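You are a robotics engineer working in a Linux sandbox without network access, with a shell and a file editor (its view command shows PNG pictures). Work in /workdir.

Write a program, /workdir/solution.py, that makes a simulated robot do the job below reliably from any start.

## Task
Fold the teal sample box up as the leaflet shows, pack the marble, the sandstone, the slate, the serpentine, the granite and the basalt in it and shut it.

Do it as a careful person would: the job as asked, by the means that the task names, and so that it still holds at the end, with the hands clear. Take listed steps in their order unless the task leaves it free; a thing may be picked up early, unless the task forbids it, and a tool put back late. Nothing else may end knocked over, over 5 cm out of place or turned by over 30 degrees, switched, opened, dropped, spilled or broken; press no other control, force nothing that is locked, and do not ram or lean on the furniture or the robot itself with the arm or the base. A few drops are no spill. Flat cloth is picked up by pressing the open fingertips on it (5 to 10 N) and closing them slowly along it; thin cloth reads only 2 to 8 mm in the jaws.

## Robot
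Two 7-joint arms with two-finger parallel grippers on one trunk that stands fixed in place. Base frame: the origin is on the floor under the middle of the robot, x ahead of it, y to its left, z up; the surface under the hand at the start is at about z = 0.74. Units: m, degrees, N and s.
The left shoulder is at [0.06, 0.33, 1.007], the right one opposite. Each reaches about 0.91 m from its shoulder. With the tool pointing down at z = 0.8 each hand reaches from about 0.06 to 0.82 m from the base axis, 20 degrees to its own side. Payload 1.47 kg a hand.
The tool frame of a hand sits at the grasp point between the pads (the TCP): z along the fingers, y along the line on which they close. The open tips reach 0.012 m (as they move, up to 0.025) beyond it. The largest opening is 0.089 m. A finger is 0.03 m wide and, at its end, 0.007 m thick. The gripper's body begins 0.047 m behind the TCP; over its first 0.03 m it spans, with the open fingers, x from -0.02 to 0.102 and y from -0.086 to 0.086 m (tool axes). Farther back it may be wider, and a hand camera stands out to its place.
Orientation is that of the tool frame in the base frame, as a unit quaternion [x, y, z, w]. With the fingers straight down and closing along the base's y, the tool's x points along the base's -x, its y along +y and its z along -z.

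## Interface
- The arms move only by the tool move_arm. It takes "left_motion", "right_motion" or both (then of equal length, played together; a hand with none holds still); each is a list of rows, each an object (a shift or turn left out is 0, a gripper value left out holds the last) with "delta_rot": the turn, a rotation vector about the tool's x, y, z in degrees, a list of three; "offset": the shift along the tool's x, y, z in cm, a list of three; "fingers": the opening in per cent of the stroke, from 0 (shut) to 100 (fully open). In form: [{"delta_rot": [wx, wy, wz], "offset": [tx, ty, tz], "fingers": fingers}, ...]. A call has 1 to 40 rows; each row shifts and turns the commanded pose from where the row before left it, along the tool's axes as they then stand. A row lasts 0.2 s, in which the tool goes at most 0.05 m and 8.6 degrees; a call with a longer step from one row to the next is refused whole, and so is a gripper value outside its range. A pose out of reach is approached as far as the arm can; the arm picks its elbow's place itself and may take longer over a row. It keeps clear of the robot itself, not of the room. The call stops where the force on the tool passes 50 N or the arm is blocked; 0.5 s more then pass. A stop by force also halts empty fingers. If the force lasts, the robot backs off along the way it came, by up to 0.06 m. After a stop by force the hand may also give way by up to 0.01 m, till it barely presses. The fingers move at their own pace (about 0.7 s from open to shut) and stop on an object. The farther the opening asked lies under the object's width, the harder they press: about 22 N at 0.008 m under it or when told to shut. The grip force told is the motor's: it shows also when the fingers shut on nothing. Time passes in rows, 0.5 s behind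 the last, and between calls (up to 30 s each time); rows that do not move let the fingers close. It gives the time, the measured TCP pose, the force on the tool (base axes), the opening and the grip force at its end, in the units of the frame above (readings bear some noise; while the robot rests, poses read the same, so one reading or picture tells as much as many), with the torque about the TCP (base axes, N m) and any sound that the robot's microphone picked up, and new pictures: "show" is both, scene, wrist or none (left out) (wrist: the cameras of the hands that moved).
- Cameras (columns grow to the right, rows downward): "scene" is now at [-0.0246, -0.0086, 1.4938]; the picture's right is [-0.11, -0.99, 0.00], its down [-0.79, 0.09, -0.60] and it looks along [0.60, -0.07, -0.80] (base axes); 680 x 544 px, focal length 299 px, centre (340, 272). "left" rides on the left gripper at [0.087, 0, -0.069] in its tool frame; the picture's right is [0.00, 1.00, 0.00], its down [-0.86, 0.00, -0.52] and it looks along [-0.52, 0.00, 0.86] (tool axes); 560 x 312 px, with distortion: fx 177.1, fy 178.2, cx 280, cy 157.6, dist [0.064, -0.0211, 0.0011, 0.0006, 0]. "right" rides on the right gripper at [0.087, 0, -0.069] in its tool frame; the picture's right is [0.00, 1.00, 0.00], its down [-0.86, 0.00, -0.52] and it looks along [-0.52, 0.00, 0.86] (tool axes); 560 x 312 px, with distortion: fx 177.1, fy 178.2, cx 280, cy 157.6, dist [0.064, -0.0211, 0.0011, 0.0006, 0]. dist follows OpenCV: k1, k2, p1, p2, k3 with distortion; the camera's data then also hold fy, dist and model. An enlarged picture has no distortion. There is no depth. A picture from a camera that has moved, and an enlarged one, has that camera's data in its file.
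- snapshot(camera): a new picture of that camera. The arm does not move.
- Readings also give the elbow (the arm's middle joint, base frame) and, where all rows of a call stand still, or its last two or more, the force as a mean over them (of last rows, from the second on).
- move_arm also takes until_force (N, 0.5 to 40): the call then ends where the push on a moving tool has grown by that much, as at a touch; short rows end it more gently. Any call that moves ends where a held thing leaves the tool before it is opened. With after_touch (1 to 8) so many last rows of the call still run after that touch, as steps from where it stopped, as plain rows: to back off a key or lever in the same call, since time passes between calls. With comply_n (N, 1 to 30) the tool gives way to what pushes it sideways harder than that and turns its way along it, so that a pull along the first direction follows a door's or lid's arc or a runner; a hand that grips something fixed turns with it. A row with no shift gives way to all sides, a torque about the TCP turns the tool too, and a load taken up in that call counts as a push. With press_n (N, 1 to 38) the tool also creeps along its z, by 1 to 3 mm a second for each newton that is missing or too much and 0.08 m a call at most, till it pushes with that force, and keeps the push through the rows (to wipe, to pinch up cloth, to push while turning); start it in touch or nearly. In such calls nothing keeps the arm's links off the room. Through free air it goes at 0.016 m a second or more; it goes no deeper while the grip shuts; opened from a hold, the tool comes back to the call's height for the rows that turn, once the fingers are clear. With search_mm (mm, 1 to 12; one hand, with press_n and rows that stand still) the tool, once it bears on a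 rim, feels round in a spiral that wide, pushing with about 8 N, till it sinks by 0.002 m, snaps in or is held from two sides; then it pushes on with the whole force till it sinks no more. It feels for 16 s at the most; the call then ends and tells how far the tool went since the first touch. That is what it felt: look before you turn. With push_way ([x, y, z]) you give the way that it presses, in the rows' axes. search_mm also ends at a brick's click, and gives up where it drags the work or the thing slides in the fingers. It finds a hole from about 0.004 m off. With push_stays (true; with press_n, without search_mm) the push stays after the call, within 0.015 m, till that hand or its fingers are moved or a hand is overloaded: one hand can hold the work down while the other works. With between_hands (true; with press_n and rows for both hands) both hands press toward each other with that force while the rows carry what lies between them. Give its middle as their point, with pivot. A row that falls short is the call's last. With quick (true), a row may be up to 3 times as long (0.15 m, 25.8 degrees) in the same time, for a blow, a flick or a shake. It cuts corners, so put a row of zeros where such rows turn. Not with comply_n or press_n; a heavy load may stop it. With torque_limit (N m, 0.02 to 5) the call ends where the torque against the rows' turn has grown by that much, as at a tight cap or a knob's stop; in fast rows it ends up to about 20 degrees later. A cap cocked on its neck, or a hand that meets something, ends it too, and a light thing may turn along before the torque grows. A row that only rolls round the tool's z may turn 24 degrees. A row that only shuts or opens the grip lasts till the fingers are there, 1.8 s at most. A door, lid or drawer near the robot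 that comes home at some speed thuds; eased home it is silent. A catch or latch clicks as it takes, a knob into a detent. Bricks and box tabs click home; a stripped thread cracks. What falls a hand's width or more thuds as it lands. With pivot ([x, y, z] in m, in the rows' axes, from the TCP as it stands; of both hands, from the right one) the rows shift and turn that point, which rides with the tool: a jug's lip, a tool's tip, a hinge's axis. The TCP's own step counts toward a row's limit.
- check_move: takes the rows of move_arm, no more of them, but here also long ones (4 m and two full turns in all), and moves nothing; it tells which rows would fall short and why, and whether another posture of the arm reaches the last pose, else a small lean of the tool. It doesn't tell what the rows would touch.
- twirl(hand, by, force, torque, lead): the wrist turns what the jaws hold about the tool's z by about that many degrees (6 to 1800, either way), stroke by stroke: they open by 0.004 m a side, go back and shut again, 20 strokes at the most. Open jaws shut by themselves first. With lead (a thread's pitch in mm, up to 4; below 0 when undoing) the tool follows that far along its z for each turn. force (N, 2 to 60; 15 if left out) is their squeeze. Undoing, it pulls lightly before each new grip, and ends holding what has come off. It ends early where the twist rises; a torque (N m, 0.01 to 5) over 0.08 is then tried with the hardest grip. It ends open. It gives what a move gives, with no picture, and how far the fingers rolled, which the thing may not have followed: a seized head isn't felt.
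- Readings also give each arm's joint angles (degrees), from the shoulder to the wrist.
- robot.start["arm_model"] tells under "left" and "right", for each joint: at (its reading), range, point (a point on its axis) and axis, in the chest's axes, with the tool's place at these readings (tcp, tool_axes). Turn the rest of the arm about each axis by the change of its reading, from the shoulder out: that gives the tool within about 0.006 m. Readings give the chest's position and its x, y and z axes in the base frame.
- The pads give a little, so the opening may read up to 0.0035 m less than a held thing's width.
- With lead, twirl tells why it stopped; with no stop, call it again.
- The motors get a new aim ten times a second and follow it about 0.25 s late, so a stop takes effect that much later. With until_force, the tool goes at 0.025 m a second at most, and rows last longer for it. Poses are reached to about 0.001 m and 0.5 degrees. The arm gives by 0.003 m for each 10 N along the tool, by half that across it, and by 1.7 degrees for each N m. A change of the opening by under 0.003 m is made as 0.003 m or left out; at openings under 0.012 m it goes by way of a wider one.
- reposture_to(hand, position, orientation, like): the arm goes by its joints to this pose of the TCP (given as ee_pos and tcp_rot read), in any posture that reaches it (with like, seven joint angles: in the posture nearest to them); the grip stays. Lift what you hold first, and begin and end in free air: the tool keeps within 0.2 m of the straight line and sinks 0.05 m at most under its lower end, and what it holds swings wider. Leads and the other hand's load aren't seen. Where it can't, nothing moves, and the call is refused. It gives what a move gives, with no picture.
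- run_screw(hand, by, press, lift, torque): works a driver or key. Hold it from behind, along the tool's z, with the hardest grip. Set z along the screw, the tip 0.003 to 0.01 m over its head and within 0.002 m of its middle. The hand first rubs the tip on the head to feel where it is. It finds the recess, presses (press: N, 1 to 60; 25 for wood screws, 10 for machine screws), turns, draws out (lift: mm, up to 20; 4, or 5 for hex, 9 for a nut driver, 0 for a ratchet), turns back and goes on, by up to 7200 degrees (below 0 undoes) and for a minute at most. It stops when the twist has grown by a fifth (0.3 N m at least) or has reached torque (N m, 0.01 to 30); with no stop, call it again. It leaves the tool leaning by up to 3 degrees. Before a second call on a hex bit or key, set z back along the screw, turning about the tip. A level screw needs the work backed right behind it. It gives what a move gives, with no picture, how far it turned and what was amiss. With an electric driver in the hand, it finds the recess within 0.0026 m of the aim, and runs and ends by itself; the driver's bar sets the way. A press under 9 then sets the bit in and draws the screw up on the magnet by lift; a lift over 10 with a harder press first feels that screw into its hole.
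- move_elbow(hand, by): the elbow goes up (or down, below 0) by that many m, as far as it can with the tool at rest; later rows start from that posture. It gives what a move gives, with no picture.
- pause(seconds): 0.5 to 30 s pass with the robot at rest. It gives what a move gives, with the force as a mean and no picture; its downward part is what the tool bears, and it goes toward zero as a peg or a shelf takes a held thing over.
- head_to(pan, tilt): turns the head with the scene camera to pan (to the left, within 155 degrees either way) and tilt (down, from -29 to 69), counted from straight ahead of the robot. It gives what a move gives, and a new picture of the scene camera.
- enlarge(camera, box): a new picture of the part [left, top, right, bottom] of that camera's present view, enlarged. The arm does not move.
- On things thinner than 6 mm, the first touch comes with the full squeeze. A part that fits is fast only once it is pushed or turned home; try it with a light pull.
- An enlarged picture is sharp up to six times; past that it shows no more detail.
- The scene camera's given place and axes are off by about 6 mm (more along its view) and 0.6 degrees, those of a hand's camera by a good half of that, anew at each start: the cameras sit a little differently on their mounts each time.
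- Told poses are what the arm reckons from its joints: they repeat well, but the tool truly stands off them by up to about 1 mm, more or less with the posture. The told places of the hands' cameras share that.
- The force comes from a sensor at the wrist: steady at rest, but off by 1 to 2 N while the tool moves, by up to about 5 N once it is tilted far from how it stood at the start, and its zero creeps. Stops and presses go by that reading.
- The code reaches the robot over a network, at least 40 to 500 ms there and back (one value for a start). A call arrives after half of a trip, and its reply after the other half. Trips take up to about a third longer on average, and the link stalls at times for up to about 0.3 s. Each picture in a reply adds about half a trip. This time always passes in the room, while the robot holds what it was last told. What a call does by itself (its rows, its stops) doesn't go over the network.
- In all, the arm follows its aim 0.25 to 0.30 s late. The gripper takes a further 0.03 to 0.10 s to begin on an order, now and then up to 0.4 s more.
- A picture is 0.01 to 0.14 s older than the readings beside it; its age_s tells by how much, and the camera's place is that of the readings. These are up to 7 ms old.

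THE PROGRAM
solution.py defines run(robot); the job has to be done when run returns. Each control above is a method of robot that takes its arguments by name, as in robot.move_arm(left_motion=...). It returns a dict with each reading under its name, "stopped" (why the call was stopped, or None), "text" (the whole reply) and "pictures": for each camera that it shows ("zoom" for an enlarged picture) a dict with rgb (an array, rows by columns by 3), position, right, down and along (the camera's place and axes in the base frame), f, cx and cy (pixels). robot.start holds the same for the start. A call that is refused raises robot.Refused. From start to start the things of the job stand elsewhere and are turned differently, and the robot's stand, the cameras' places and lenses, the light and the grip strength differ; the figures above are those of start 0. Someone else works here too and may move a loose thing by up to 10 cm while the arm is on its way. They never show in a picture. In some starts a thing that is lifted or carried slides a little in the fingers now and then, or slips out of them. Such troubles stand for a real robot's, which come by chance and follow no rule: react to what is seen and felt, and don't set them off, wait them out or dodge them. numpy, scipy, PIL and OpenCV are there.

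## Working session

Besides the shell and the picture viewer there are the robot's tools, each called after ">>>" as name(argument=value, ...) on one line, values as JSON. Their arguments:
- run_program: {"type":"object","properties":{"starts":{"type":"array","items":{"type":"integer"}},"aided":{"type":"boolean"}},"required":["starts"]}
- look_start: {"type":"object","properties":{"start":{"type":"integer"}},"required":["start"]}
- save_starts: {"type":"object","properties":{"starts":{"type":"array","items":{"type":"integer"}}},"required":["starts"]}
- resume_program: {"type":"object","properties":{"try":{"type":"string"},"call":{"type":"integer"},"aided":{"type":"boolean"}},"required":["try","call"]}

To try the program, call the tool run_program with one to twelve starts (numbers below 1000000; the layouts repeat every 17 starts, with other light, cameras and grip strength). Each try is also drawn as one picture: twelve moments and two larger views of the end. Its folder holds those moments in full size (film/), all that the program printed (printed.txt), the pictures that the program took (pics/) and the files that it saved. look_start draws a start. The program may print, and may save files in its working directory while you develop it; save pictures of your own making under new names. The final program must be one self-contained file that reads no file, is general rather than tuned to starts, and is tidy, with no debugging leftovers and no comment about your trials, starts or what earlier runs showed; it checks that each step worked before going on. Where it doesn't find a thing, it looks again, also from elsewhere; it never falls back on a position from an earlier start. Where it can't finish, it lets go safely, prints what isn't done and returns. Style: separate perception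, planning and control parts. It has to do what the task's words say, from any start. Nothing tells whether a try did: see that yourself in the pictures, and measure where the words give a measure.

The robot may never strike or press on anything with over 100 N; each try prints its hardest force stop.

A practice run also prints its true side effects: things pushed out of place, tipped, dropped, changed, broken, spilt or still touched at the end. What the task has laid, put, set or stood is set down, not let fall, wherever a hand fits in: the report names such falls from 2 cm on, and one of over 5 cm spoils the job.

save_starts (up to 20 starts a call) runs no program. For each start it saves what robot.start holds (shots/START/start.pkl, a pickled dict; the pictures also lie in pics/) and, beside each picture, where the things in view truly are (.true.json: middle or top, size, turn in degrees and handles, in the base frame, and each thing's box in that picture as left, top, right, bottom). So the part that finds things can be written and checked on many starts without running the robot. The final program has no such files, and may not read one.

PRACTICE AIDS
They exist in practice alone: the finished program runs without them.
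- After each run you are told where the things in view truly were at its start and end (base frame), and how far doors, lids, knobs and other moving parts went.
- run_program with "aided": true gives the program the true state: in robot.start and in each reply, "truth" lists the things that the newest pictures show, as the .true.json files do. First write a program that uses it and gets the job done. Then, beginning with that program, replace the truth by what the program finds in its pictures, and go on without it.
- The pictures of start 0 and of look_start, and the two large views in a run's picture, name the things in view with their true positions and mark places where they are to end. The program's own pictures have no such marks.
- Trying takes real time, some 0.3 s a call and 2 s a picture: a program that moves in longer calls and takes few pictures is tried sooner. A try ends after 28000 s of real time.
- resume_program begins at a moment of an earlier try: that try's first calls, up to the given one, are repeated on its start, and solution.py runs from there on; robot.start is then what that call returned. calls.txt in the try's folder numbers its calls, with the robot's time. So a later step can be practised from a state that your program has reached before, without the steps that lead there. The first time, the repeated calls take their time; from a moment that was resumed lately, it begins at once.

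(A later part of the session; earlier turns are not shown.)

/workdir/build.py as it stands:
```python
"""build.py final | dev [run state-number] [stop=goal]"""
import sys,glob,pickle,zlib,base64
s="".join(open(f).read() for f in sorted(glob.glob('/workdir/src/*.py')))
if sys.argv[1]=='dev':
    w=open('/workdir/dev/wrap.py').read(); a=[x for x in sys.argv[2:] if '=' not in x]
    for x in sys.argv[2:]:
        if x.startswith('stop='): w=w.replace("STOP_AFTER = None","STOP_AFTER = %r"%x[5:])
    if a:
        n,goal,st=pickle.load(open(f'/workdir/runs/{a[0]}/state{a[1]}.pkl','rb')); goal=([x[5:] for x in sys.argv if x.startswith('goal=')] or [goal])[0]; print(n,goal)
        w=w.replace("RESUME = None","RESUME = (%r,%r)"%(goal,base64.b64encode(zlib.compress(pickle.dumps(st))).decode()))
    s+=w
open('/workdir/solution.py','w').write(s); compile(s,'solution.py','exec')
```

```bash
cd /workdir && cp -r src src_086 && python3 build.py final && wc -l solution.py && cat src/a_geometry.py && sed -n '/^def pitch_path/,/^def roll_strokes/p' src/d_plan.py; grep -nE "open\(|pickle|truth|log\(|DEBUG|TODO|start [0-9]" solution.py | grep -v "np.log(\|arms.open(\|def open" 
```

```text
1960 solution.py
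"""Fold the teal sample box as the leaflet shows, pack the six stones in it and shut it.

Parts: geometry, perception, planning, control and the job itself. Lengths are in mm and angles in degrees.
The box frame has u toward the lid, v to the left and w up from the table.
"""
import itertools
import re
from collections import namedtuple
from contextlib import suppress

import cv2
import numpy as np
from scipy.optimize import linear_sum_assignment
from scipy.spatial import KDTree
from scipy.spatial.transform import Rotation

# ======================================================================================================================
# Geometry
# ======================================================================================================================

LEFT, RIGHT = 1, -1
FRONT, BACK = -1, 1
HAND = {LEFT: "left", RIGHT: "right"}
END = {FRONT: "front", BACK: "back"}
UP = np.array([0.0, 0.0, 1.0])
TABLE_Z = 740.0

CARD, TABS = 3.0, 2
SIDE_HINGE, WALL_HINGE, WING_HINGE = 111.5, 66.5, 107.0
EAR_HINGE = {FRONT: -64.0, BACK: 63.2}
WALL, LID, SIDE_EDGE = 51.0, 123.0, 162.7

STONES = ("marble", "sandstone", "slate", "serpentine", "granite", "basalt")
STONE_SIZE, ON_SIDE = np.array([55.0, 40.0, 20.0]), np.array([55.0, 20.0, 40.0])
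LABEL_SIZE, LABEL_OFFSET = (51.0, 13.5), 10.5

Panel = namedtuple("Panel", "parent hinge outward outline")


class Trouble(Exception):
    """A step cannot be finished."""


def sin(angle):
    return np.sin(np.radians(angle))


def cos(angle):
    return np.cos(np.radians(angle))


def unit(vector):
    vector = np.asarray(vector, float)
    return vector / np.linalg.norm(vector, axis=-1, keepdims=True)


def turn(axis, angle):
    """The rotation matrix for an angle about an axis."""
    return cv2.Rodrigues(np.radians(angle) * np.asarray(axis, float))[0]


def angle_between(first, second):
    return np.degrees(np.arccos(np.clip((np.trace(first.T @ second) - 1) / 2, -1, 1)))


def wrap(angle, period=360.0):
    return (angle + period / 2) % period - period / 2


def blank_panels():
    """The panels of the flat blank, each after the one that it hangs on."""

    def both_halves(half):
        return np.array(half + [(u, -v) for u, v in reversed(half)], float)

    panels = {
        "floor": Panel(None, (0, 0), (1, 0), both_halves([(-66.5, 111.5), (66.5, 111.5)])),
        "front wall": Panel("floor", (-66.5, 0), (-1, 0), both_halves([(-117.5, 113), (-66.5, 113)])),
        "wall top": Panel("front wall", (-117.5, 0), (-1, 0), both_halves([(-124.5, 109.1), (-117.5, 109.1)])),
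        "inner wall": Panel("wall top", (-124.5, 0), (-1, 0), both_halves(
            [(-173.5, 45), (-176.5, 46.5), (-176.5, 78.5), (-173.5, 80), (-173.5, 106.1), (-124.5, 109)])),
        "back wall": Panel("floor", (66.5, 0), (1, 0), both_halves([(66.5, 111.6), (117.5, 111.6)])),
        "lid": Panel("back wall", (117.5, 0), (1, 0), both_halves([(117.5, 107.7), (240.5, 107.7)])),
        "tuck flap": Panel("lid", (240.5, 0), (1, 0), both_halves([(240.5, 102.2), (283.1, 90.5)])),
    }
    ear = np.array([(0, 115.3), (0, 160.8), (38.5, 160.8), (58.7, 151), (58.7, 115.3)])
    side = np.array([(EAR_HINGE[FRONT], SIDE_HINGE), (EAR_HINGE[FRONT], SIDE_EDGE), (EAR_HINGE[BACK], SIDE_EDGE),
                     (EAR_HINGE[BACK], SIDE_HINGE)])
    wing = np.array([(123.9, 107), (124.8, 113), (128.8, 120.5), (137.6, 130.2), (152.3, 140.5), (170.5, 150.1),
                     (217.3, 150.1), (234.1, 107)])
    for s, hand in HAND.items():
        panels[hand + " side"] = Panel("floor", (0, s * SIDE_HINGE), (0, s), side * (1, s))
        for e, end in END.items():
            hinge = (EAR_HINGE[e], 0)
            panels[f"{hand} {end} ear"] = Panel(hand + " side", hinge, (e, 0), ear * (e, s) + hinge)
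        panels[hand + " wing"] = Panel("lid", (0, s * WING_HINGE), (0, s), wing * (1, s))
    return panels


PANELS = blank_panels()
FLAPS = ("tuck flap", "left wing", "right wing")


class Frame:
    """A place on the table, turned about the vertical."""

    def __init__(self, origin, yaw):
        self.origin = np.array(origin, float)
        self.yaw = float(yaw)
        self.axes = turn(UP, yaw)

    def point(self, *local):
        return self.origin + self.axes @ local

    def local(self, point):
        return (point - self.origin) @ self.axes


class Box(Frame):
    """Where the box stands and how far each of its panels is folded up."""

    def __init__(self, origin, yaw, folds=None):
        super().__init__(origin, yaw)
        self.folds = dict.fromkeys(PANELS, 0.0) | (folds or {})

    def but(self, origin=None, yaw=None, folds=None):
        return Box(self.origin if origin is None else origin, self.yaw if yaw is None else yaw,
                   self.folds | (folds or {}))

    def gape(self):
        """The angle by which the lid stands open."""
        return 180 - self.folds["back wall"] - self.folds["lid"]

    def placements(self):
        """For each panel, the rotation and shift that take its points from the flat blank to the base frame."""
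        placed = {None: (self.axes, self.origin)}
        for name, panel in PANELS.items():
            axes, shift = placed[panel.parent]
            fold = turn((panel.outward[1], -panel.outward[0], 0), self.folds[name])
            hinge = np.array([*panel.hinge, CARD / 2])
            placed[name] = (axes @ fold, shift + axes @ (hinge - fold @ hinge))
        return (np.array([placed[name][0] for name in PANELS]), np.array([placed[name][1] for name in PANELS]))

    def corners(self, names=PANELS):
        """The corners of these panels, in the base frame."""
        return np.vstack([np.column_stack([panel.outline, np.full(len(panel.outline), CARD / 2)]) @ axes.T + shift
                          for (name, panel), axes, shift in zip(PANELS.items(), *self.placements()) if name in names])


class Stone(Frame):
    """A block by the middle of its foot; its size is along its own x, y and z."""

    def __init__(self, origin, yaw, size=STONE_SIZE):
        super().__init__(origin, yaw)
        self.size = np.array(size, float)

    def but(self, origin, yaw):
        return Stone(origin, yaw, self.size)

    def seen_from(self, frame):
        return self.but(frame.local(self.origin), self.yaw - frame.yaw)

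    def put_in(self, frame):
        return self.but(frame.point(*self.origin), self.yaw + frame.yaw)

def pitch_path(box, s, end, top, draw=0):
    """Tips the box, held by a side, up over one end's hinge, so that the table bends that crease.

    On the way up, it is drawn so many mm toward its other end.
    """
    hinge, grip = box.point(end * WALL_HINGE, 0, CARD / 2), side_grip(box, s, *PITCH_GRIP[end])[2][-1]
    path = []
    for angle in np.linspace(0, top, int(top / 5) + 1):
        tilt = turn(box.axes[:, 1], end * angle)
        shift = min(1, angle / 10) * UP - end * draw * np.interp(angle, (30, top), (0, 1)) * box.axes[:, 0]
        path.append(Pose(hinge + shift + tilt @ (grip.place - hinge), tilt @ grip.axes, grip.opening))
    return path


def plan_pitch(box, end, top, points, most_hands):
    """The hands that tip the box most easily, drawing it no more than need be, and their paths as far as they reach."""
    options = []
    for hands, draw in itertools.product([(LEFT,), (RIGHT,), (LEFT, RIGHT)][:most_hands + 1], range(0, 101, 25)):
        paths = {s: pitch_path(box, s, end, top, draw) for s in hands}
        effort = max(awkwardness(s, path, 0, points) for s, path in paths.items())
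        options.append((max(effort, 0.9), -len(hands), draw, effort, len(options), paths))
    paths = min(options)[-1]
    return {s: list(itertools.takewhile(lambda pose: strain(s, pose) < 0.97, path)) for s, path in paths.items()}


def path_strain(s, path):
    return max(strain(s, pose) for pose in path)


def place_within_reach(box, table):
    """The box drawn toward the robot as far as its back needs, and turned straighter if that is not enough."""
    def ear_strain(place):
        return max(path_strain(s, ear_strokes(place, s, BACK, 18)[0]) for s in HAND)

    def cost(place):
        return max(ear_strain(place), min(path_strain(s, pitch_path(place, s, BACK, 90)) for s in HAND), 0.6)

    for share in (1, 0.5, 0):
        places = [box.but(box.point(-pull, 0, 0), share * box.yaw) for pull in (0, *range(20, 131, 5))]
        best = min(places[:1] + [place for place in places if table.margin(floor_corners(place)).min() > 12], key=cost)
        if ear_strain(best) < 0.97:
            break
    return best


def roll_strokes(box, s):
```

```bash
cd /workdir && python3 - <<'E'
import random
random.seed(4)
out=[]
for L in list(range(17))*2:
    n=random.randrange(10000,999000); out.append(n-n%17+L)
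print(out)
E
```

```text
[257499, 328016, 118169, 766244, 425293, 512130, 172505, 104472, 79738, 30779, 431096, 586086, 972548, 313442, 849334, 812343, 71705, 242692, 555612, 572749, 387739, 300122, 827616, 191052, 877037, 121337, 284436, 234814, 998761, 982527, 36886, 879186, 681817, 855847]
```

>>> run_program(starts=[257499,328016,118169,766244,425293,512130,172505,104472,79738,30779,431096,586086])

```text
start 257499: the program ran to its end; ended at 992 s after 446 calls; force stops 0; side effects: none; picture: runs/087_start257499/film.png
truly, at the start (base frame, m): teal sample box middle [0.529, -0.088, 0.741], turned -84.0 degrees; marble middle [0.521, 0.16, 0.75], turned -40.0 degrees; teal sample box inside top [0.531, -0.088, 0.743], turned -84.0 degrees; sandstone middle [0.584, -0.371, 0.75], turned -15.0 degrees; slate middle [0.697, -0.277, 0.75], turned 101.0 degrees; serpentine middle [0.545, 0.295, 0.75], turned 49.0 degrees; granite middle [0.441, 0.14, 0.75], turned 69.0 degrees; basalt middle [0.435, -0.288, 0.75], turned -105.0 degrees; teal sample box left front ear middle [0.422, 0.038, 0.741], turned to -0.0 degrees (shut 90.0, open 0.0); teal sample box left side middle [0.514, 0.048, 0.741], turned to 0.0 degrees (shut 90.0, open 0.0); teal sample box left back ear middle [0.605, 0.059, 0.741], turned to 0.0 degrees (shut 90.0, open 0.0); teal sample box front wall middle [0.438, -0.098, 0.741], turned to -0.0 degrees (shut 90.0, open 0.0); teal sample box wall top middle [0.409, -0.102, 0.741], turned to -0.0 degrees (shut 90.0, open 0.0); teal sample box inner wall middle [0.381, -0.105, 0.741], turned to -0.0 degrees (shut 90.0, open 0.0); teal sample box back wall middle [0.621, -0.078, 0.741], turned to -0.0 degrees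 (shut 90.0, open 0.0); teal sample box right front ear middle [0.453, -0.234, 0.741], turned to -0.0 degrees (shut 90.0, open 0.0)
truly, at the end (base frame, m): teal sample box middle [0.475, -0.031, 0.741], turned -91.0 degrees; marble middle [0.503, 0.03, 0.753], turned -90.0 degrees; teal sample box inside top [0.476, -0.031, 0.743], turned -91.0 degrees; sandstone middle [0.501, -0.093, 0.753], turned -90.0 degrees; slate middle [0.452, -0.094, 0.753], turned 89.0 degrees; serpentine middle [0.455, 0.03, 0.753], turned 90.0 degrees; granite middle [0.45, -0.03, 0.753], turned -91.0 degrees; teal sample box right side middle [0.473, -0.143, 0.767], turned to 89.8 degrees (shut 90.0, open 0.0); teal sample box right lid wing middle [0.476, -0.139, 0.774], turned to 87.9 degrees (shut 90.0, open 0.0); teal sample box right front ear middle [0.41, -0.113, 0.767], turned to 89.6 degrees (shut 90.0, open 0.0)
truly, parts that move: teal sample box left front ear turns from 90 (shut) to 0 (open) degrees: -0 at the start, -33.6 to 161.9 on the way, 89.6 at the end; teal sample box left side turns from 90 (shut) to 0 (open) degrees: 0 at the start, 0 to 148.2 on the way, 89.5 at the end; teal sample box left back ear turns from 90 (shut) to 0 (open) degrees: 0 at the start, -33.5 to 161.7 on the way, 89.6 at the end; teal sample box front wall turns from 90 (shut) to 0 (open) degrees: -0 at the start, -0 to 91.1 on the way, 89.4 at the end; teal sample box wall top turns from 90 (shut) to 0 (open) degrees: -0 at the start, -0 to 96.7 on the way, 86.8 at the end; teal sample box inner wall turns from 90 (shut) to 0 (open) degrees: -0 at the start, -0 to 108.8 on the way, 92.4 at the end; teal sample box back wall turns from 90 (shut) to 0 (open) degrees: -0 at the start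, -1.1 to 89.2 on the way, 89.1 at the end; teal sample box right front ear turns from 90 (shut) to 0 (open) degrees: -0 at the start, -29.6 to 161.8 on the way, 89.6 at the end

start 328016: the program ran to its end; ended at 1007 s after 447 calls; force stops 0; side effects: none; picture: runs/087_start328016/film.png
truly, at the start (base frame, m): teal sample box middle [0.528, 0.156, 0.741], turned -108.0 degrees; marble middle [0.73, 0.339, 0.75], turned 42.0 degrees; teal sample box inside top [0.529, 0.155, 0.743], turned -108.0 degrees; sandstone middle [0.412, -0.112, 0.75], turned -125.0 degrees; slate middle [0.501, -0.122, 0.75], turned 127.0 degrees; serpentine middle [0.468, 0.378, 0.75], turned -156.0 degrees; granite middle [0.627, 0.448, 0.75], turned -120.0 degrees; basalt middle [0.624, -0.232, 0.75], turned 41.0 degrees; teal sample box left front ear middle [0.481, 0.314, 0.741], turned to -0.0 degrees (shut 90.0, open 0.0); teal sample box inner wall middle [0.385, 0.201, 0.741], turned to -0.0 degrees (shut 90.0, open 0.0); teal sample box wall top middle [0.412, 0.193, 0.741], turned to -0.0 degrees (shut 90.0, open 0.0); teal sample box front wall middle [0.44, 0.184, 0.741], turned to -0.0 degrees (shut 90.0, open 0.0); teal sample box left side middle [0.569, 0.286, 0.741], turned to 0.0 degrees (shut 90.0, open 0.0); teal sample box right back ear middle [0.574, -0.003, 0.741], turned to 0.0 degrees (shut 90.0, open 0.0); teal sample box right side middle [0.486, 0.025, 0.741], turned to 0.0 degrees (shut 90.0, open 0.0); teal sample box right lid wing middle [0.663, -0.02, 0.741], turned to 0.0 degrees (shut 90.0, open 0.0)
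truly, at the end (base frame, m): teal sample box middle [0.472, -0.029, 0.741], turned -89.0 degrees; marble middle [0.5, 0.032, 0.753], turned -89.0 degrees; teal sample box inside top [0.474, -0.029, 0.743], turned -89.0 degrees; sandstone middle [0.5, -0.089, 0.753], turned -89.0 degrees; slate middle [0.451, -0.091, 0.753], turned 91.0 degrees; serpentine middle [0.449, 0.032, 0.753], turned -89.0 degrees; granite middle [0.445, -0.029, 0.753], turned -89.0 degrees; teal sample box right side middle [0.474, -0.141, 0.767], turned to 89.3 degrees (shut 90.0, open 0.0); teal sample box right lid wing middle [0.476, -0.137, 0.774], turned to 87.8 degrees (shut 90.0, open 0.0)
truly, parts that move: teal sample box left front ear turns from 90 (shut) to 0 (open) degrees: -0 at the start, -27.9 to 161.7 on the way, 89.6 at the end; teal sample box inner wall turns from 90 (shut) to 0 (open) degrees: -0 at the start, -0 to 108.1 on the way, 92.1 at the end; teal sample box wall top turns from 90 (shut) to 0 (open) degrees: -0 at the start, -0 to 97.8 on the way, 87.1 at the end; teal sample box front wall turns from 90 (shut) to 0 (open) degrees: -0 at the start, -0 to 90.9 on the way, 89.4 at the end; teal sample box left side turns from 90 (shut) to 0 (open) degrees: 0 at the start, 0 to 146.9 on the way, 90.2 at the end; teal sample box right back ear turns from 90 (shut) to 0 (open) degrees: 0 at the start, -40.8 to 161.2 on the way, 89.6 at the end; teal sample box right side turns from 90 (shut) to 0 (open) degrees: 0 at the start, 0 to 149.9 on the way, 89.3 at the end; teal sample box right lid wing turns from 90 (shut) to 0 (open) degrees: 0 at the start, 0 to 99.7 on the way, 87.8 at the end

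start 118169: the program ran to its end; ended at 1033 s after 450 calls; force stops 0; side effects: none; picture: runs/087_start118169/film.png
truly, at the start (base frame, m): teal sample box middle [0.507, 0.028, 0.741], turned -85.0 degrees; marble middle [0.475, 0.372, 0.75], turned -152.0 degrees; teal sample box inside top [0.508, 0.028, 0.743], turned -85.0 degrees; sandstone middle [0.598, -0.197, 0.75], turned 48.0 degrees; slate middle [0.421, -0.238, 0.75], turned -178.0 degrees; serpentine middle [0.575, 0.303, 0.75], turned -68.0 degrees; granite middle [0.406, 0.227, 0.75], turned -142.0 degrees; basalt middle [0.37, -0.324, 0.75], turned 112.0 degrees; teal sample box left front ear middle [0.402, 0.156, 0.741], turned to -0.0 degrees (shut 90.0, open 0.0); teal sample box left side middle [0.494, 0.165, 0.741], turned to 0.0 degrees (shut 90.0, open 0.0); teal sample box right front ear middle [0.427, -0.117, 0.741], turned to -0.0 degrees (shut 90.0, open 0.0); teal sample box left back ear middle [0.585, 0.173, 0.741], turned to 0.0 degrees (shut 90.0, open 0.0); teal sample box front wall middle [0.415, 0.019, 0.741], turned to -0.0 degrees (shut 90.0, open 0.0); teal sample box wall top middle [0.386, 0.017, 0.741], turned to -0.0 degrees (shut 90.0, open 0.0); teal sample box right side middle [0.52, -0.109, 0.741], turned to 0.0 degrees (shut 90.0, open 0.0); teal sample box inner wall middle [0.358, 0.014, 0.741], turned to -0.0 degrees (shut 90.0, open 0.0)
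truly, at the end (base frame, m): teal sample box middle [0.476, -0.03, 0.741], turned -90.0 degrees; marble middle [0.502, 0.031, 0.753], turned -90.0 degrees; teal sample box inside top [0.478, -0.03, 0.743], turned -90.0 degrees; sandstone middle [0.503, -0.092, 0.753], turned 90.0 degrees; slate middle [0.453, -0.091, 0.753], turned 89.0 degrees; serpentine middle [0.454, 0.031, 0.753], turned -90.0 degrees; granite middle [0.446, -0.03, 0.753], turned 90.0 degrees; teal sample box right lid wing middle [0.477, -0.137, 0.774], turned to 87.9 degrees (shut 90.0, open 0.0); teal sample box right side middle [0.476, -0.142, 0.767], turned to 89.4 degrees (shut 90.0, open 0.0); teal sample box right front ear middle [0.412, -0.112, 0.767], turned to 89.6 degrees (shut 90.0, open 0.0)
truly, parts that move: teal sample box left front ear turns from 90 (shut) to 0 (open) degrees: -0 at the start, -31.4 to 160.2 on the way, 89.6 at the end; teal sample box left side turns from 90 (shut) to 0 (open) degrees: 0 at the start, 0 to 147.7 on the way, 90.1 at the end; teal sample box right front ear turns from 90 (shut) to 0 (open) degrees: -0 at the start, -34.8 to 160.6 on the way, 89.6 at the end; teal sample box left back ear turns from 90 (shut) to 0 (open) degrees: 0 at the start, -31.4 to 160.1 on the way, 90.4 at the end; teal sample box front wall turns from 90 (shut) to 0 (open) degrees: -0 at the start, -0 to 90.7 on the way, 89.4 at the end; teal sample box wall top turns from 90 (shut) to 0 (open) degrees: -0 at the start, -0 to 98.5 on the way, 88.4 at the end; teal sample box right side turns from 90 (shut) to 0 (open) degrees: 0 at the start, 0 to 148.5 on the way, 89.4 at the end; teal sample box inner wall turns from 90 (shut) to 0 (open) degrees: -0 at the start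, -0 to 109.1 on the way, 90.8 at the end

start 766244: the program ran to its end; ended at 937 s after 447 calls; force stops 0; side effects: none; picture: runs/087_start766244/film.png
truly, at the start (base frame, m): teal sample box middle [0.55, -0.016, 0.741], turned -80.0 degrees; marble middle [0.542, 0.211, 0.75], turned 50.0 degrees; teal sample box inside top [0.551, -0.016, 0.743], turned -80.0 degrees; sandstone middle [0.568, -0.279, 0.75], turned 89.0 degrees; slate middle [0.466, -0.367, 0.75], turned 45.0 degrees; serpentine middle [0.596, 0.357, 0.75], turned -20.0 degrees; granite middle [0.694, 0.213, 0.75], turned 170.0 degrees; basalt middle [0.576, -0.384, 0.75], turned -92.0 degrees; teal sample box right front ear middle [0.483, -0.167, 0.741], turned to -0.0 degrees (shut 90.0, open 0.0); teal sample box left front ear middle [0.434, 0.102, 0.741], turned to -0.0 degrees (shut 90.0, open 0.0); teal sample box left side middle [0.525, 0.119, 0.741], turned to 0.0 degrees (shut 90.0, open 0.0); teal sample box inner wall middle [0.402, -0.043, 0.741], turned to -0.0 degrees (shut 90.0, open 0.0); teal sample box wall top middle [0.43, -0.038, 0.741], turned to -0.0 degrees (shut 90.0, open 0.0); teal sample box front wall middle [0.459, -0.032, 0.741], turned to -0.0 degrees (shut 90.0, open 0.0); teal sample box right side middle [0.574, -0.151, 0.741], turned to 0.0 degrees (shut 90.0, open 0.0); teal sample box left back ear middle [0.615, 0.135, 0.741], turned to 0.0 degrees (shut 90.0, open 0.0)
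truly, at the end (base frame, m): teal sample box middle [0.461, -0.029, 0.741], turned -88.0 degrees; marble middle [0.485, 0.032, 0.753], turned 92.0 degrees; teal sample box inside top [0.463, -0.029, 0.743], turned -88.0 degrees; sandstone middle [0.491, -0.09, 0.753], turned 92.0 degrees; slate middle [0.441, -0.091, 0.753], turned 92.0 degrees; serpentine middle [0.437, 0.03, 0.753], turned -88.0 degrees; granite middle [0.435, -0.029, 0.753], turned 92.0 degrees; teal sample box right lid wing middle [0.467, -0.137, 0.775], turned to 87.9 degrees (shut 90.0, open 0.0); teal sample box right side middle [0.465, -0.141, 0.767], turned to 89.6 degrees (shut 90.0, open 0.0); teal sample box right front ear middle [0.401, -0.114, 0.767], turned to 89.6 degrees (shut 90.0, open 0.0)
truly, parts that move: teal sample box right front ear turns from 90 (shut) to 0 (open) degrees: -0 at the start, -27.9 to 161.6 on the way, 89.6 at the end; teal sample box left front ear turns from 90 (shut) to 0 (open) degrees: -0 at the start, -36.8 to 162.9 on the way, 89.6 at the end; teal sample box left side turns from 90 (shut) to 0 (open) degrees: 0 at the start, 0 to 148.9 on the way, 89.9 at the end; teal sample box inner wall turns from 90 (shut) to 0 (open) degrees: -0 at the start, -0 to 108.6 on the way, 93.4 at the end; teal sample box wall top turns from 90 (shut) to 0 (open) degrees: -0 at the start, -0 to 92.3 on the way, 85.8 at the end; teal sample box front wall turns from 90 (shut) to 0 (open) degrees: -0 at the start, -0 to 91.1 on the way, 89.4 at the end; teal sample box right side turns from 90 (shut) to 0 (open) degrees: 0 at the start, 0 to 146.6 on the way, 89.6 at the end; teal sample box left back ear turns from 90 (shut) to 0 (open) degrees: 0 at the start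, -36.8 to 161 on the way, 91.1 at the end

start 425293: the program ran to its end; ended at 941 s after 467 calls; force stops 0; side effects: none; picture: runs/087_start425293/film.png
truly, at the start (base frame, m): teal sample box middle [0.52, 0.126, 0.741], turned -64.0 degrees; marble middle [0.474, 0.357, 0.75], turned -5.0 degrees; teal sample box inside top [0.522, 0.127, 0.743], turned -64.0 degrees; sandstone middle [0.456, -0.13, 0.75], turned -152.0 degrees; slate middle [0.551, -0.194, 0.75], turned 69.0 degrees; serpentine middle [0.738, 0.396, 0.75], turned -96.0 degrees; granite middle [0.46, 0.433, 0.75], turned -173.0 degrees; basalt middle [0.65, -0.212, 0.75], turned 98.0 degrees; teal sample box right front ear middle [0.496, -0.037, 0.741], turned to -0.0 degrees (shut 90.0, open 0.0); teal sample box right side middle [0.58, 0.003, 0.741], turned to 0.0 degrees (shut 90.0, open 0.0); teal sample box inner wall middle [0.386, 0.062, 0.741], turned to -0.0 degrees (shut 90.0, open 0.0); teal sample box wall top middle [0.411, 0.074, 0.741], turned to -0.0 degrees (shut 90.0, open 0.0); teal sample box front wall middle [0.437, 0.087, 0.741], turned to -0.0 degrees (shut 90.0, open 0.0); teal sample box left front ear middle [0.378, 0.21, 0.741], turned to -0.0 degrees (shut 90.0, open 0.0); teal sample box left side middle [0.461, 0.25, 0.741], turned to 0.0 degrees (shut 90.0, open 0.0); teal sample box left back ear middle [0.544, 0.29, 0.741], turned to 0.0 degrees (shut 90.0, open 0.0)
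truly, at the end (base frame, m): teal sample box middle [0.474, -0.03, 0.741], turned -89.0 degrees; marble middle [0.501, 0.032, 0.753], turned -89.0 degrees; teal sample box inside top [0.475, -0.03, 0.743], turned -89.0 degrees; sandstone middle [0.501, -0.089, 0.753], turned -90.0 degrees; slate middle [0.451, -0.091, 0.753], turned 91.0 degrees; serpentine middle [0.452, 0.031, 0.753], turned -89.0 degrees; granite middle [0.443, -0.031, 0.753], turned 91.0 degrees; teal sample box right side middle [0.475, -0.142, 0.767], turned to 89.2 degrees (shut 90.0, open 0.0); teal sample box right lid wing middle [0.478, -0.137, 0.773], turned to 87.8 degrees (shut 90.0, open 0.0); teal sample box right front ear middle [0.411, -0.113, 0.767], turned to 89.6 degrees (shut 90.0, open 0.0)
truly, parts that move: teal sample box right front ear turns from 90 (shut) to 0 (open) degrees: -0 at the start, -27.9 to 163.9 on the way, 89.6 at the end; teal sample box right side turns from 90 (shut) to 0 (open) degrees: 0 at the start, 0 to 146.6 on the way, 89.2 at the end; teal sample box inner wall turns from 90 (shut) to 0 (open) degrees: -0 at the start, -0 to 108.8 on the way, 91.8 at the end; teal sample box wall top turns from 90 (shut) to 0 (open) degrees: -0 at the start, -0 to 98.1 on the way, 87.3 at the end; teal sample box front wall turns from 90 (shut) to 0 (open) degrees: -0 at the start, -0 to 90.9 on the way, 89.4 at the end; teal sample box left front ear turns from 90 (shut) to 0 (open) degrees: -0 at the start, -33.5 to 160.5 on the way, 89.6 at the end; teal sample box left side turns from 90 (shut) to 0 (open) degrees: 0 at the start, 0 to 148.2 on the way, 90 at the end; teal sample box left back ear turns from 90 (shut) to 0 (open) degrees: 0 at the start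, -33.5 to 162.3 on the way, 89.5 at the end

start 512130: the program ran to its end; ended at 901 s after 449 calls; force stops 0; side effects: none; picture: runs/087_start512130/film.png
truly, at the start (base frame, m): teal sample box middle [0.577, -0.031, 0.741], turned -85.0 degrees; marble middle [0.621, 0.371, 0.75], turned 104.0 degrees; teal sample box inside top [0.579, -0.031, 0.743], turned -85.0 degrees; sandstone middle [0.682, -0.272, 0.75], turned -116.0 degrees; slate middle [0.516, -0.277, 0.75], turned 147.0 degrees; serpentine middle [0.71, 0.227, 0.75], turned 115.0 degrees; granite middle [0.561, 0.187, 0.75], turned 156.0 degrees; basalt middle [0.548, -0.365, 0.75], turned -101.0 degrees; teal sample box left front ear middle [0.473, 0.098, 0.741], turned to -0.0 degrees (shut 90.0, open 0.0); teal sample box left side middle [0.565, 0.106, 0.741], turned to 0.0 degrees (shut 90.0, open 0.0); teal sample box right front ear middle [0.497, -0.175, 0.741], turned to -0.0 degrees (shut 90.0, open 0.0); teal sample box wall top middle [0.456, -0.041, 0.741], turned to -0.0 degrees (shut 90.0, open 0.0); teal sample box inner wall middle [0.428, -0.044, 0.741], turned to -0.0 degrees (shut 90.0, open 0.0); teal sample box front wall middle [0.485, -0.039, 0.741], turned to -0.0 degrees (shut 90.0, open 0.0); teal sample box right side middle [0.589, -0.167, 0.741], turned to 0.0 degrees (shut 90.0, open 0.0); teal sample box left back ear middle [0.656, 0.114, 0.741], turned to 0.0 degrees (shut 90.0, open 0.0)
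truly, at the end (base frame, m): teal sample box middle [0.502, -0.059, 0.741], turned -89.0 degrees; marble middle [0.529, 0.003, 0.753], turned 91.0 degrees; teal sample box inside top [0.504, -0.059, 0.743], turned -89.0 degrees; sandstone middle [0.531, -0.119, 0.753], turned -89.0 degrees; slate middle [0.48, -0.12, 0.753], turned 91.0 degrees; serpentine middle [0.478, 0.002, 0.753], turned 91.0 degrees; granite middle [0.476, -0.058, 0.753], turned 91.0 degrees; teal sample box right lid wing middle [0.505, -0.166, 0.774], turned to 87.8 degrees (shut 90.0, open 0.0); teal sample box right side middle [0.504, -0.17, 0.767], turned to 89.3 degrees (shut 90.0, open 0.0); teal sample box right front ear middle [0.44, -0.142, 0.767], turned to 89.6 degrees (shut 90.0, open 0.0)
truly, parts that move: teal sample box left front ear turns from 90 (shut) to 0 (open) degrees: -0 at the start, -34 to 162.5 on the way, 89.6 at the end; teal sample box left side turns from 90 (shut) to 0 (open) degrees: 0 at the start, 0 to 148.3 on the way, 89.9 at the end; teal sample box right front ear turns from 90 (shut) to 0 (open) degrees: -0 at the start, -27.9 to 159.3 on the way, 89.6 at the end; teal sample box wall top turns from 90 (shut) to 0 (open) degrees: -0 at the start, -0 to 97.2 on the way, 87.8 at the end; teal sample box inner wall turns from 90 (shut) to 0 (open) degrees: -0 at the start, -0 to 108.4 on the way, 91.4 at the end; teal sample box front wall turns from 90 (shut) to 0 (open) degrees: -0 at the start, -0 to 91.1 on the way, 89.4 at the end; teal sample box right side turns from 90 (shut) to 0 (open) degrees: 0 at the start, 0 to 146.8 on the way, 89.3 at the end; teal sample box left back ear turns from 90 (shut) to 0 (open) degrees: 0 at the start, -33.9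 to 162.5 on the way, 91.8 at the end

start 172505: the program ran to its end; ended at 1052 s after 489 calls; force stops 0; side effects: none; picture: runs/087_start172505/film.png
truly, at the start (base frame, m): teal sample box middle [0.499, 0.056, 0.741], turned -112.0 degrees; marble middle [0.685, 0.369, 0.75], turned 49.0 degrees; teal sample box inside top [0.5, 0.055, 0.743], turned -112.0 degrees; sandstone middle [0.627, -0.195, 0.75], turned 146.0 degrees; slate middle [0.535, -0.19, 0.75], turned 77.0 degrees; serpentine middle [0.713, 0.273, 0.75], turned 23.0 degrees; granite middle [0.58, 0.314, 0.75], turned 89.0 degrees; basalt middle [0.378, -0.168, 0.75], turned 85.0 degrees; teal sample box right side middle [0.448, -0.072, 0.741], turned to 0.0 degrees (shut 90.0, open 0.0); teal sample box right back ear middle [0.533, -0.105, 0.741], turned to 0.0 degrees (shut 90.0, open 0.0); teal sample box right front ear middle [0.362, -0.038, 0.741], turned to -0.0 degrees (shut 90.0, open 0.0); teal sample box right lid wing middle [0.622, -0.129, 0.741], turned to 0.0 degrees (shut 90.0, open 0.0); teal sample box back wall middle [0.584, 0.022, 0.741], turned to -0.0 degrees (shut 90.0, open 0.0); teal sample box front wall middle [0.413, 0.09, 0.741], turned to -0.0 degrees (shut 90.0, open 0.0); teal sample box wall top middle [0.386, 0.1, 0.741], turned to -0.0 degrees (shut 90.0, open 0.0); teal sample box lid middle [0.665, -0.01, 0.741], turned to -0.0 degrees (shut 90.0, open 0.0)
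truly, at the end (base frame, m): teal sample box middle [0.472, -0.03, 0.741], turned -90.0 degrees; marble middle [0.499, 0.031, 0.753], turned 89.0 degrees; teal sample box inside top [0.473, -0.03, 0.743], turned -90.0 degrees; sandstone middle [0.5, -0.091, 0.753], turned 90.0 degrees; slate middle [0.45, -0.09, 0.753], turned 90.0 degrees; serpentine middle [0.45, 0.03, 0.753], turned -90.0 degrees; granite middle [0.447, -0.03, 0.753], turned 89.0 degrees; basalt middle [0.504, -0.028, 0.753], turned 89.0 degrees; teal sample box right side middle [0.471, -0.142, 0.767], turned to 89.7 degrees (shut 90.0, open 0.0); teal sample box right lid wing middle [0.474, -0.138, 0.772], turned to 87.9 degrees (shut 90.0, open 0.0)
truly, parts that move: teal sample box right side turns from 90 (shut) to 0 (open) degrees: 0 at the start, 0 to 149.2 on the way, 89.7 at the end; teal sample box right back ear turns from 90 (shut) to 0 (open) degrees: 0 at the start, -38.2 to 160.3 on the way, 89.6 at the end; teal sample box right front ear turns from 90 (shut) to 0 (open) degrees: -0 at the start, -38.2 to 159.6 on the way, 89.6 at the end; teal sample box right lid wing turns from 90 (shut) to 0 (open) degrees: 0 at the start, 0 to 99.9 on the way, 87.9 at the end; teal sample box back wall turns from 90 (shut) to 0 (open) degrees: -0 at the start, -1.2 to 89.8 on the way, 89.8 at the end; teal sample box front wall turns from 90 (shut) to 0 (open) degrees: -0 at the start, -0 to 90.8 on the way, 89.4 at the end; teal sample box wall top turns from 90 (shut) to 0 (open) degrees: -0 at the start, -0 to 98.2 on the way, 87 at the end; teal sample box lid turns from 90 (shut) to 0 (open) degrees: -0 at the start, -0.1 to 91.5 on the way, 91.5 at the end

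start 104472: the program ran to its end; ended at 963 s after 456 calls; force stops 0; side effects: none; picture: runs/087_start104472/film.png
truly, at the start (base frame, m): teal sample box middle [0.479, -0.009, 0.741], turned -67.0 degrees; marble middle [0.395, 0.29, 0.75], turned 121.0 degrees; teal sample box inside top [0.48, -0.008, 0.743], turned -67.0 degrees; sandstone middle [0.756, -0.144, 0.75], turned 30.0 degrees; slate middle [0.439, -0.364, 0.75], turned -16.0 degrees; serpentine middle [0.472, 0.42, 0.75], turned -9.0 degrees; granite middle [0.593, 0.247, 0.75], turned 106.0 degrees; basalt middle [0.572, -0.196, 0.75], turned -111.0 degrees; teal sample box right front ear middle [0.446, -0.171, 0.741], turned to -0.0 degrees (shut 90.0, open 0.0); teal sample box right side middle [0.531, -0.136, 0.741], turned to 0.0 degrees (shut 90.0, open 0.0); teal sample box front wall middle [0.393, -0.045, 0.741], turned to -0.0 degrees (shut 90.0, open 0.0); teal sample box wall top middle [0.367, -0.056, 0.741], turned to -0.0 degrees (shut 90.0, open 0.0); teal sample box inner wall middle [0.341, -0.067, 0.741], turned to -0.0 degrees (shut 90.0, open 0.0); teal sample box right back ear middle [0.616, -0.1, 0.741], turned to 0.0 degrees (shut 90.0, open 0.0); teal sample box back wall middle [0.564, 0.026, 0.741], turned to -0.0 degrees (shut 90.0, open 0.0); teal sample box left side middle [0.426, 0.118, 0.741], turned to 0.0 degrees (shut 90.0, open 0.0)
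truly, at the end (base frame, m): teal sample box middle [0.473, -0.029, 0.741], turned -90.0 degrees; marble middle [0.5, 0.03, 0.753], turned 90.0 degrees; teal sample box inside top [0.475, -0.029, 0.743], turned -90.0 degrees; sandstone middle [0.504, -0.093, 0.753], turned -90.0 degrees; slate middle [0.453, -0.091, 0.753], turned -90.0 degrees; serpentine middle [0.453, 0.03, 0.753], turned -90.0 degrees; granite middle [0.448, -0.032, 0.753], turned -89.0 degrees; teal sample box right lid wing middle [0.474, -0.137, 0.775], turned to 87.9 degrees (shut 90.0, open 0.0); teal sample box right side middle [0.473, -0.141, 0.767], turned to 89.5 degrees (shut 90.0, open 0.0); teal sample box right front ear middle [0.41, -0.112, 0.767], turned to 89.6 degrees (shut 90.0, open 0.0)
truly, parts that move: teal sample box right front ear turns from 90 (shut) to 0 (open) degrees: -0 at the start, -35.2 to 162.2 on the way, 89.6 at the end; teal sample box right side turns from 90 (shut) to 0 (open) degrees: 0 at the start, 0 to 148.6 on the way, 89.5 at the end; teal sample box front wall turns from 90 (shut) to 0 (open) degrees: -0 at the start, -0 to 90.9 on the way, 89.4 at the end; teal sample box wall top turns from 90 (shut) to 0 (open) degrees: -0 at the start, -0 to 97.8 on the way, 88.2 at the end; teal sample box inner wall turns from 90 (shut) to 0 (open) degrees: -0 at the start, -0 to 108.7 on the way, 91 at the end; teal sample box right back ear turns from 90 (shut) to 0 (open) degrees: 0 at the start, -35.1 to 161.9 on the way, 90.2 at the end; teal sample box back wall turns from 90 (shut) to 0 (open) degrees: -0 at the start, -1.2 to 90.4 on the way, 90.3 at the end; teal sample box left side turns from 90 (shut) to 0 (open) degrees: 0 at the start, 0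 to 150.8 on the way, 90 at the end

start 79738: the program ran to its end; ended at 997 s after 467 calls; force stops 0; side effects: none; picture: runs/087_start79738/film.png
truly, at the start (base frame, m): teal sample box middle [0.586, 0.04, 0.741], turned -65.0 degrees; marble middle [0.476, 0.338, 0.75], turned -155.0 degrees; teal sample box inside top [0.587, 0.041, 0.743], turned -65.0 degrees; sandstone middle [0.637, -0.342, 0.75], turned 80.0 degrees; slate middle [0.683, -0.197, 0.75], turned -176.0 degrees; serpentine middle [0.685, 0.346, 0.75], turned 11.0 degrees; granite middle [0.586, 0.294, 0.75], turned -45.0 degrees; basalt middle [0.754, -0.313, 0.75], turned -34.0 degrees; teal sample box left front ear middle [0.444, 0.125, 0.741], turned to -0.0 degrees (shut 90.0, open 0.0); teal sample box left side middle [0.527, 0.164, 0.741], turned to 0.0 degrees (shut 90.0, open 0.0); teal sample box left back ear middle [0.61, 0.203, 0.741], turned to 0.0 degrees (shut 90.0, open 0.0); teal sample box front wall middle [0.503, 0.001, 0.741], turned to -0.0 degrees (shut 90.0, open 0.0); teal sample box wall top middle [0.476, -0.011, 0.741], turned to -0.0 degrees (shut 90.0, open 0.0); teal sample box inner wall middle [0.451, -0.024, 0.741], turned to -0.0 degrees (shut 90.0, open 0.0); teal sample box back wall middle [0.669, 0.08, 0.741], turned to -0.0 degrees (shut 90.0, open 0.0); teal sample box left lid wing middle [0.697, 0.232, 0.741], turned to 0.0 degrees (shut 90.0, open 0.0)
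truly, at the end (base frame, m): teal sample box middle [0.499, -0.061, 0.741], turned -89.0 degrees; marble middle [0.525, -0.001, 0.753], turned -89.0 degrees; teal sample box inside top [0.5, -0.061, 0.743], turned -89.0 degrees; sandstone middle [0.53, -0.122, 0.753], turned 91.0 degrees; slate middle [0.48, -0.124, 0.753], turned -88.0 degrees; serpentine middle [0.476, -0.002, 0.753], turned -88.0 degrees; granite middle [0.479, -0.063, 0.753], turned -87.0 degrees; teal sample box right side middle [0.502, -0.173, 0.767], turned to 89.4 degrees (shut 90.0, open 0.0); teal sample box right lid wing middle [0.505, -0.169, 0.774], turned to 87.8 degrees (shut 90.0, open 0.0); teal sample box right front ear middle [0.438, -0.145, 0.767], turned to 89.6 degrees (shut 90.0, open 0.0)
truly, parts that move: teal sample box left front ear turns from 90 (shut) to 0 (open) degrees: -0 at the start, -42.6 to 158.9 on the way, 89.6 at the end; teal sample box left side turns from 90 (shut) to 0 (open) degrees: 0 at the start, 0 to 150.3 on the way, 90.3 at the end; teal sample box left back ear turns from 90 (shut) to 0 (open) degrees: 0 at the start, -42.5 to 159.5 on the way, 90.1 at the end; teal sample box front wall turns from 90 (shut) to 0 (open) degrees: -0 at the start, -0 to 91.1 on the way, 89.4 at the end; teal sample box wall top turns from 90 (shut) to 0 (open) degrees: -0 at the start, -0 to 96.7 on the way, 87.7 at the end; teal sample box inner wall turns from 90 (shut) to 0 (open) degrees: -0 at the start, -0 to 108.5 on the way, 91.5 at the end; teal sample box back wall turns from 90 (shut) to 0 (open) degrees: -0 at the start, -1.2 to 89.4 on the way, 88.5 at the end; teal sample box left lid wing turns from 90 (shut) to 0 (open) degrees: 0 at the start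, 0 to 99.7 on the way, 88 at the end

start 30779: the program ran to its end; ended at 999 s after 468 calls; force stops 0; side effects: none; picture: runs/087_start30779/film.png
truly, at the start (base frame, m): teal sample box middle [0.499, 0.032, 0.741], turned -104.0 degrees; marble middle [0.37, 0.29, 0.75], turned -81.0 degrees; teal sample box inside top [0.501, 0.032, 0.743], turned -104.0 degrees; sandstone middle [0.476, -0.199, 0.75], turned 94.0 degrees; slate middle [0.595, -0.201, 0.75], turned 82.0 degrees; serpentine middle [0.593, 0.255, 0.75], turned -96.0 degrees; granite middle [0.565, 0.345, 0.75], turned -150.0 degrees; basalt middle [0.721, -0.237, 0.75], turned -150.0 degrees; teal sample box right side middle [0.466, -0.101, 0.741], turned to 0.0 degrees (shut 90.0, open 0.0); teal sample box right front ear middle [0.376, -0.078, 0.741], turned to -0.0 degrees (shut 90.0, open 0.0); teal sample box right back ear middle [0.555, -0.123, 0.741], turned to 0.0 degrees (shut 90.0, open 0.0); teal sample box left front ear middle [0.443, 0.188, 0.741], turned to -0.0 degrees (shut 90.0, open 0.0); teal sample box left side middle [0.533, 0.165, 0.741], turned to 0.0 degrees (shut 90.0, open 0.0); teal sample box right lid wing middle [0.645, -0.135, 0.741], turned to 0.0 degrees (shut 90.0, open 0.0); teal sample box front wall middle [0.41, 0.055, 0.741], turned to -0.0 degrees (shut 90.0, open 0.0); teal sample box wall top middle [0.382, 0.062, 0.741], turned to -0.0 degrees (shut 90.0, open 0.0)
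truly, at the end (base frame, m): teal sample box middle [0.471, -0.031, 0.741], turned -90.0 degrees; marble middle [0.498, 0.031, 0.753], turned -90.0 degrees; teal sample box inside top [0.473, -0.031, 0.743], turned -90.0 degrees; sandstone middle [0.501, -0.091, 0.753], turned 90.0 degrees; slate middle [0.452, -0.091, 0.753], turned 90.0 degrees; serpentine middle [0.449, 0.031, 0.753], turned -90.0 degrees; granite middle [0.444, -0.03, 0.753], turned 90.0 degrees; teal sample box right lid wing middle [0.473, -0.138, 0.775], turned to 87.9 degrees (shut 90.0, open 0.0); teal sample box right side middle [0.472, -0.142, 0.767], turned to 89.7 degrees (shut 90.0, open 0.0); teal sample box right front ear middle [0.408, -0.114, 0.767], turned to 89.6 degrees (shut 90.0, open 0.0)
truly, parts that move: teal sample box right side turns from 90 (shut) to 0 (open) degrees: 0 at the start, 0 to 150.9 on the way, 89.7 at the end; teal sample box right front ear turns from 90 (shut) to 0 (open) degrees: -0 at the start, -44.7 to 161.1 on the way, 89.6 at the end; teal sample box right back ear turns from 90 (shut) to 0 (open) degrees: 0 at the start, -44.6 to 160.4 on the way, 90.5 at the end; teal sample box left front ear turns from 90 (shut) to 0 (open) degrees: -0 at the start, -30.6 to 161.2 on the way, 89.6 at the end; teal sample box left side turns from 90 (shut) to 0 (open) degrees: 0 at the start, 0 to 147.5 on the way, 89.9 at the end; teal sample box right lid wing turns from 90 (shut) to 0 (open) degrees: 0 at the start, 0 to 100.2 on the way, 87.9 at the end; teal sample box front wall turns from 90 (shut) to 0 (open) degrees: -0 at the start, -0 to 90.9 on the way, 89.4 at the end; teal sample box wall top turns from 90 (shut) to 0 (open) degrees: -0 at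 the start, -0 to 98.1 on the way, 88.3 at the end

start 431096: the program ran to its end; ended at 1091 s after 485 calls; force stops 0; side effects: none; picture: runs/087_start431096/film.png
truly, at the start (base frame, m): teal sample box middle [0.573, -0.006, 0.741], turned -93.0 degrees; marble middle [0.453, 0.228, 0.75], turned 84.0 degrees; teal sample box inside top [0.575, -0.006, 0.743], turned -93.0 degrees; sandstone middle [0.628, -0.248, 0.75], turned -113.0 degrees; slate middle [0.462, -0.376, 0.75], turned -156.0 degrees; serpentine middle [0.696, 0.191, 0.75], turned 54.0 degrees; granite middle [0.621, 0.291, 0.75], turned -174.0 degrees; basalt middle [0.503, -0.243, 0.75], turned 60.0 degrees; teal sample box right front ear middle [0.474, -0.138, 0.741], turned to -0.0 degrees (shut 90.0, open 0.0); teal sample box left front ear middle [0.487, 0.135, 0.741], turned to -0.0 degrees (shut 90.0, open 0.0); teal sample box left side middle [0.579, 0.131, 0.741], turned to 0.0 degrees (shut 90.0, open 0.0); teal sample box right side middle [0.567, -0.143, 0.741], turned to 0.0 degrees (shut 90.0, open 0.0); teal sample box inner wall middle [0.424, 0.001, 0.741], turned to -0.0 degrees (shut 90.0, open 0.0); teal sample box wall top middle [0.452, 0.0, 0.741], turned to -0.0 degrees (shut 90.0, open 0.0); teal sample box front wall middle [0.481, -0.001, 0.741], turned to -0.0 degrees (shut 90.0, open 0.0); teal sample box left back ear middle [0.671, 0.127, 0.741], turned to 0.0 degrees (shut 90.0, open 0.0)
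truly, at the end (base frame, m): teal sample box middle [0.475, -0.031, 0.741], turned -90.0 degrees; marble middle [0.501, 0.03, 0.753], turned 90.0 degrees; teal sample box inside top [0.476, -0.031, 0.743], turned -90.0 degrees; sandstone middle [0.503, -0.093, 0.753], turned -90.0 degrees; slate middle [0.455, -0.092, 0.753], turned -90.0 degrees; serpentine middle [0.454, 0.031, 0.753], turned 90.0 degrees; granite middle [0.447, -0.031, 0.753], turned 90.0 degrees; teal sample box right side middle [0.475, -0.143, 0.767], turned to 89.4 degrees (shut 90.0, open 0.0); teal sample box right lid wing middle [0.477, -0.139, 0.774], turned to 87.9 degrees (shut 90.0, open 0.0); teal sample box right front ear middle [0.411, -0.114, 0.767], turned to 89.6 degrees (shut 90.0, open 0.0)
truly, parts that move: teal sample box right front ear turns from 90 (shut) to 0 (open) degrees: -0 at the start, -28.2 to 161.2 on the way, 89.6 at the end; teal sample box left front ear turns from 90 (shut) to 0 (open) degrees: -0 at the start, -27.9 to 161.8 on the way, 89.6 at the end; teal sample box left side turns from 90 (shut) to 0 (open) degrees: 0 at the start, 0 to 146.8 on the way, 90.1 at the end; teal sample box right side turns from 90 (shut) to 0 (open) degrees: 0 at the start, 0 to 146.9 on the way, 89.4 at the end; teal sample box inner wall turns from 90 (shut) to 0 (open) degrees: -0 at the start, -0 to 108.7 on the way, 90.3 at the end; teal sample box wall top turns from 90 (shut) to 0 (open) degrees: -0 at the start, -0 to 98.1 on the way, 88.9 at the end; teal sample box front wall turns from 90 (shut) to 0 (open) degrees: -0 at the start, -0 to 90.9 on the way, 89.4 at the end; teal sample box left back ear turns from 90 (shut) to 0 (open) degrees: 0 at the start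, -27.9 to 161.8 on the way, 89.6 at the end

start 586086: the program ran to its end; ended at 1040 s after 465 calls; force stops 0; side effects: none; picture: runs/087_start586086/film.png
truly, at the start (base frame, m): teal sample box middle [0.544, -0.064, 0.741], turned -119.0 degrees; marble middle [0.479, 0.24, 0.75], turned 34.0 degrees; teal sample box inside top [0.545, -0.065, 0.743], turned -119.0 degrees; sandstone middle [0.453, -0.313, 0.75], turned 160.0 degrees; slate middle [0.37, -0.245, 0.75], turned 158.0 degrees; serpentine middle [0.532, 0.163, 0.75], turned -85.0 degrees; granite middle [0.488, 0.344, 0.75], turned 25.0 degrees; basalt middle [0.579, -0.305, 0.75], turned 109.0 degrees; teal sample box right back ear middle [0.558, -0.228, 0.741], turned to 0.0 degrees (shut 90.0, open 0.0); teal sample box right lid wing middle [0.643, -0.262, 0.741], turned to 0.0 degrees (shut 90.0, open 0.0); teal sample box right side middle [0.478, -0.184, 0.741], turned to 0.0 degrees (shut 90.0, open 0.0); teal sample box right front ear middle [0.397, -0.14, 0.741], turned to -0.0 degrees (shut 90.0, open 0.0); teal sample box back wall middle [0.625, -0.108, 0.741], turned to -0.0 degrees (shut 90.0, open 0.0); teal sample box lid middle [0.701, -0.15, 0.741], turned to -0.0 degrees (shut 90.0, open 0.0); teal sample box left front ear middle [0.529, 0.101, 0.741], turned to -0.0 degrees (shut 90.0, open 0.0); teal sample box inner wall middle [0.413, 0.008, 0.741], turned to -0.0 degrees (shut 90.0, open 0.0)
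truly, at the end (base frame, m): teal sample box middle [0.454, -0.057, 0.741], turned -91.0 degrees; marble middle [0.482, 0.004, 0.753], turned 90.0 degrees; teal sample box inside top [0.456, -0.057, 0.743], turned -91.0 degrees; sandstone middle [0.481, -0.119, 0.753], turned 89.0 degrees; slate middle [0.432, -0.118, 0.753], turned -91.0 degrees; serpentine middle [0.433, 0.004, 0.753], turned -91.0 degrees; granite middle [0.436, -0.058, 0.753], turned 89.0 degrees; teal sample box right lid wing middle [0.456, -0.165, 0.774], turned to 87.8 degrees (shut 90.0, open 0.0); teal sample box right side middle [0.453, -0.169, 0.767], turned to 89.2 degrees (shut 90.0, open 0.0); teal sample box right back ear middle [0.517, -0.141, 0.767], turned to 89.5 degrees (shut 90.0, open 0.0)
truly, parts that move: teal sample box right back ear turns from 90 (shut) to 0 (open) degrees: 0 at the start, -35.3 to 161.5 on the way, 89.5 at the end; teal sample box right lid wing turns from 90 (shut) to 0 (open) degrees: 0 at the start, 0 to 99.8 on the way, 87.8 at the end; teal sample box right side turns from 90 (shut) to 0 (open) degrees: 0 at the start, 0 to 148.6 on the way, 89.2 at the end; teal sample box right front ear turns from 90 (shut) to 0 (open) degrees: -0 at the start, -35.3 to 161 on the way, 89.6 at the end; teal sample box back wall turns from 90 (shut) to 0 (open) degrees: -0 at the start, -1.2 to 89.4 on the way, 88.1 at the end; teal sample box lid turns from 90 (shut) to 0 (open) degrees: -0 at the start, -0.2 to 91.2 on the way, 91.2 at the end; teal sample box left front ear turns from 90 (shut) to 0 (open) degrees: -0 at the start, -27.9 to 161 on the way, 89.6 at the end; teal sample box inner wall turns from 90 (shut) to 0 (open) degrees: -0 at the start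, -0 to 109.4 on the way, 91.8 at the end
```

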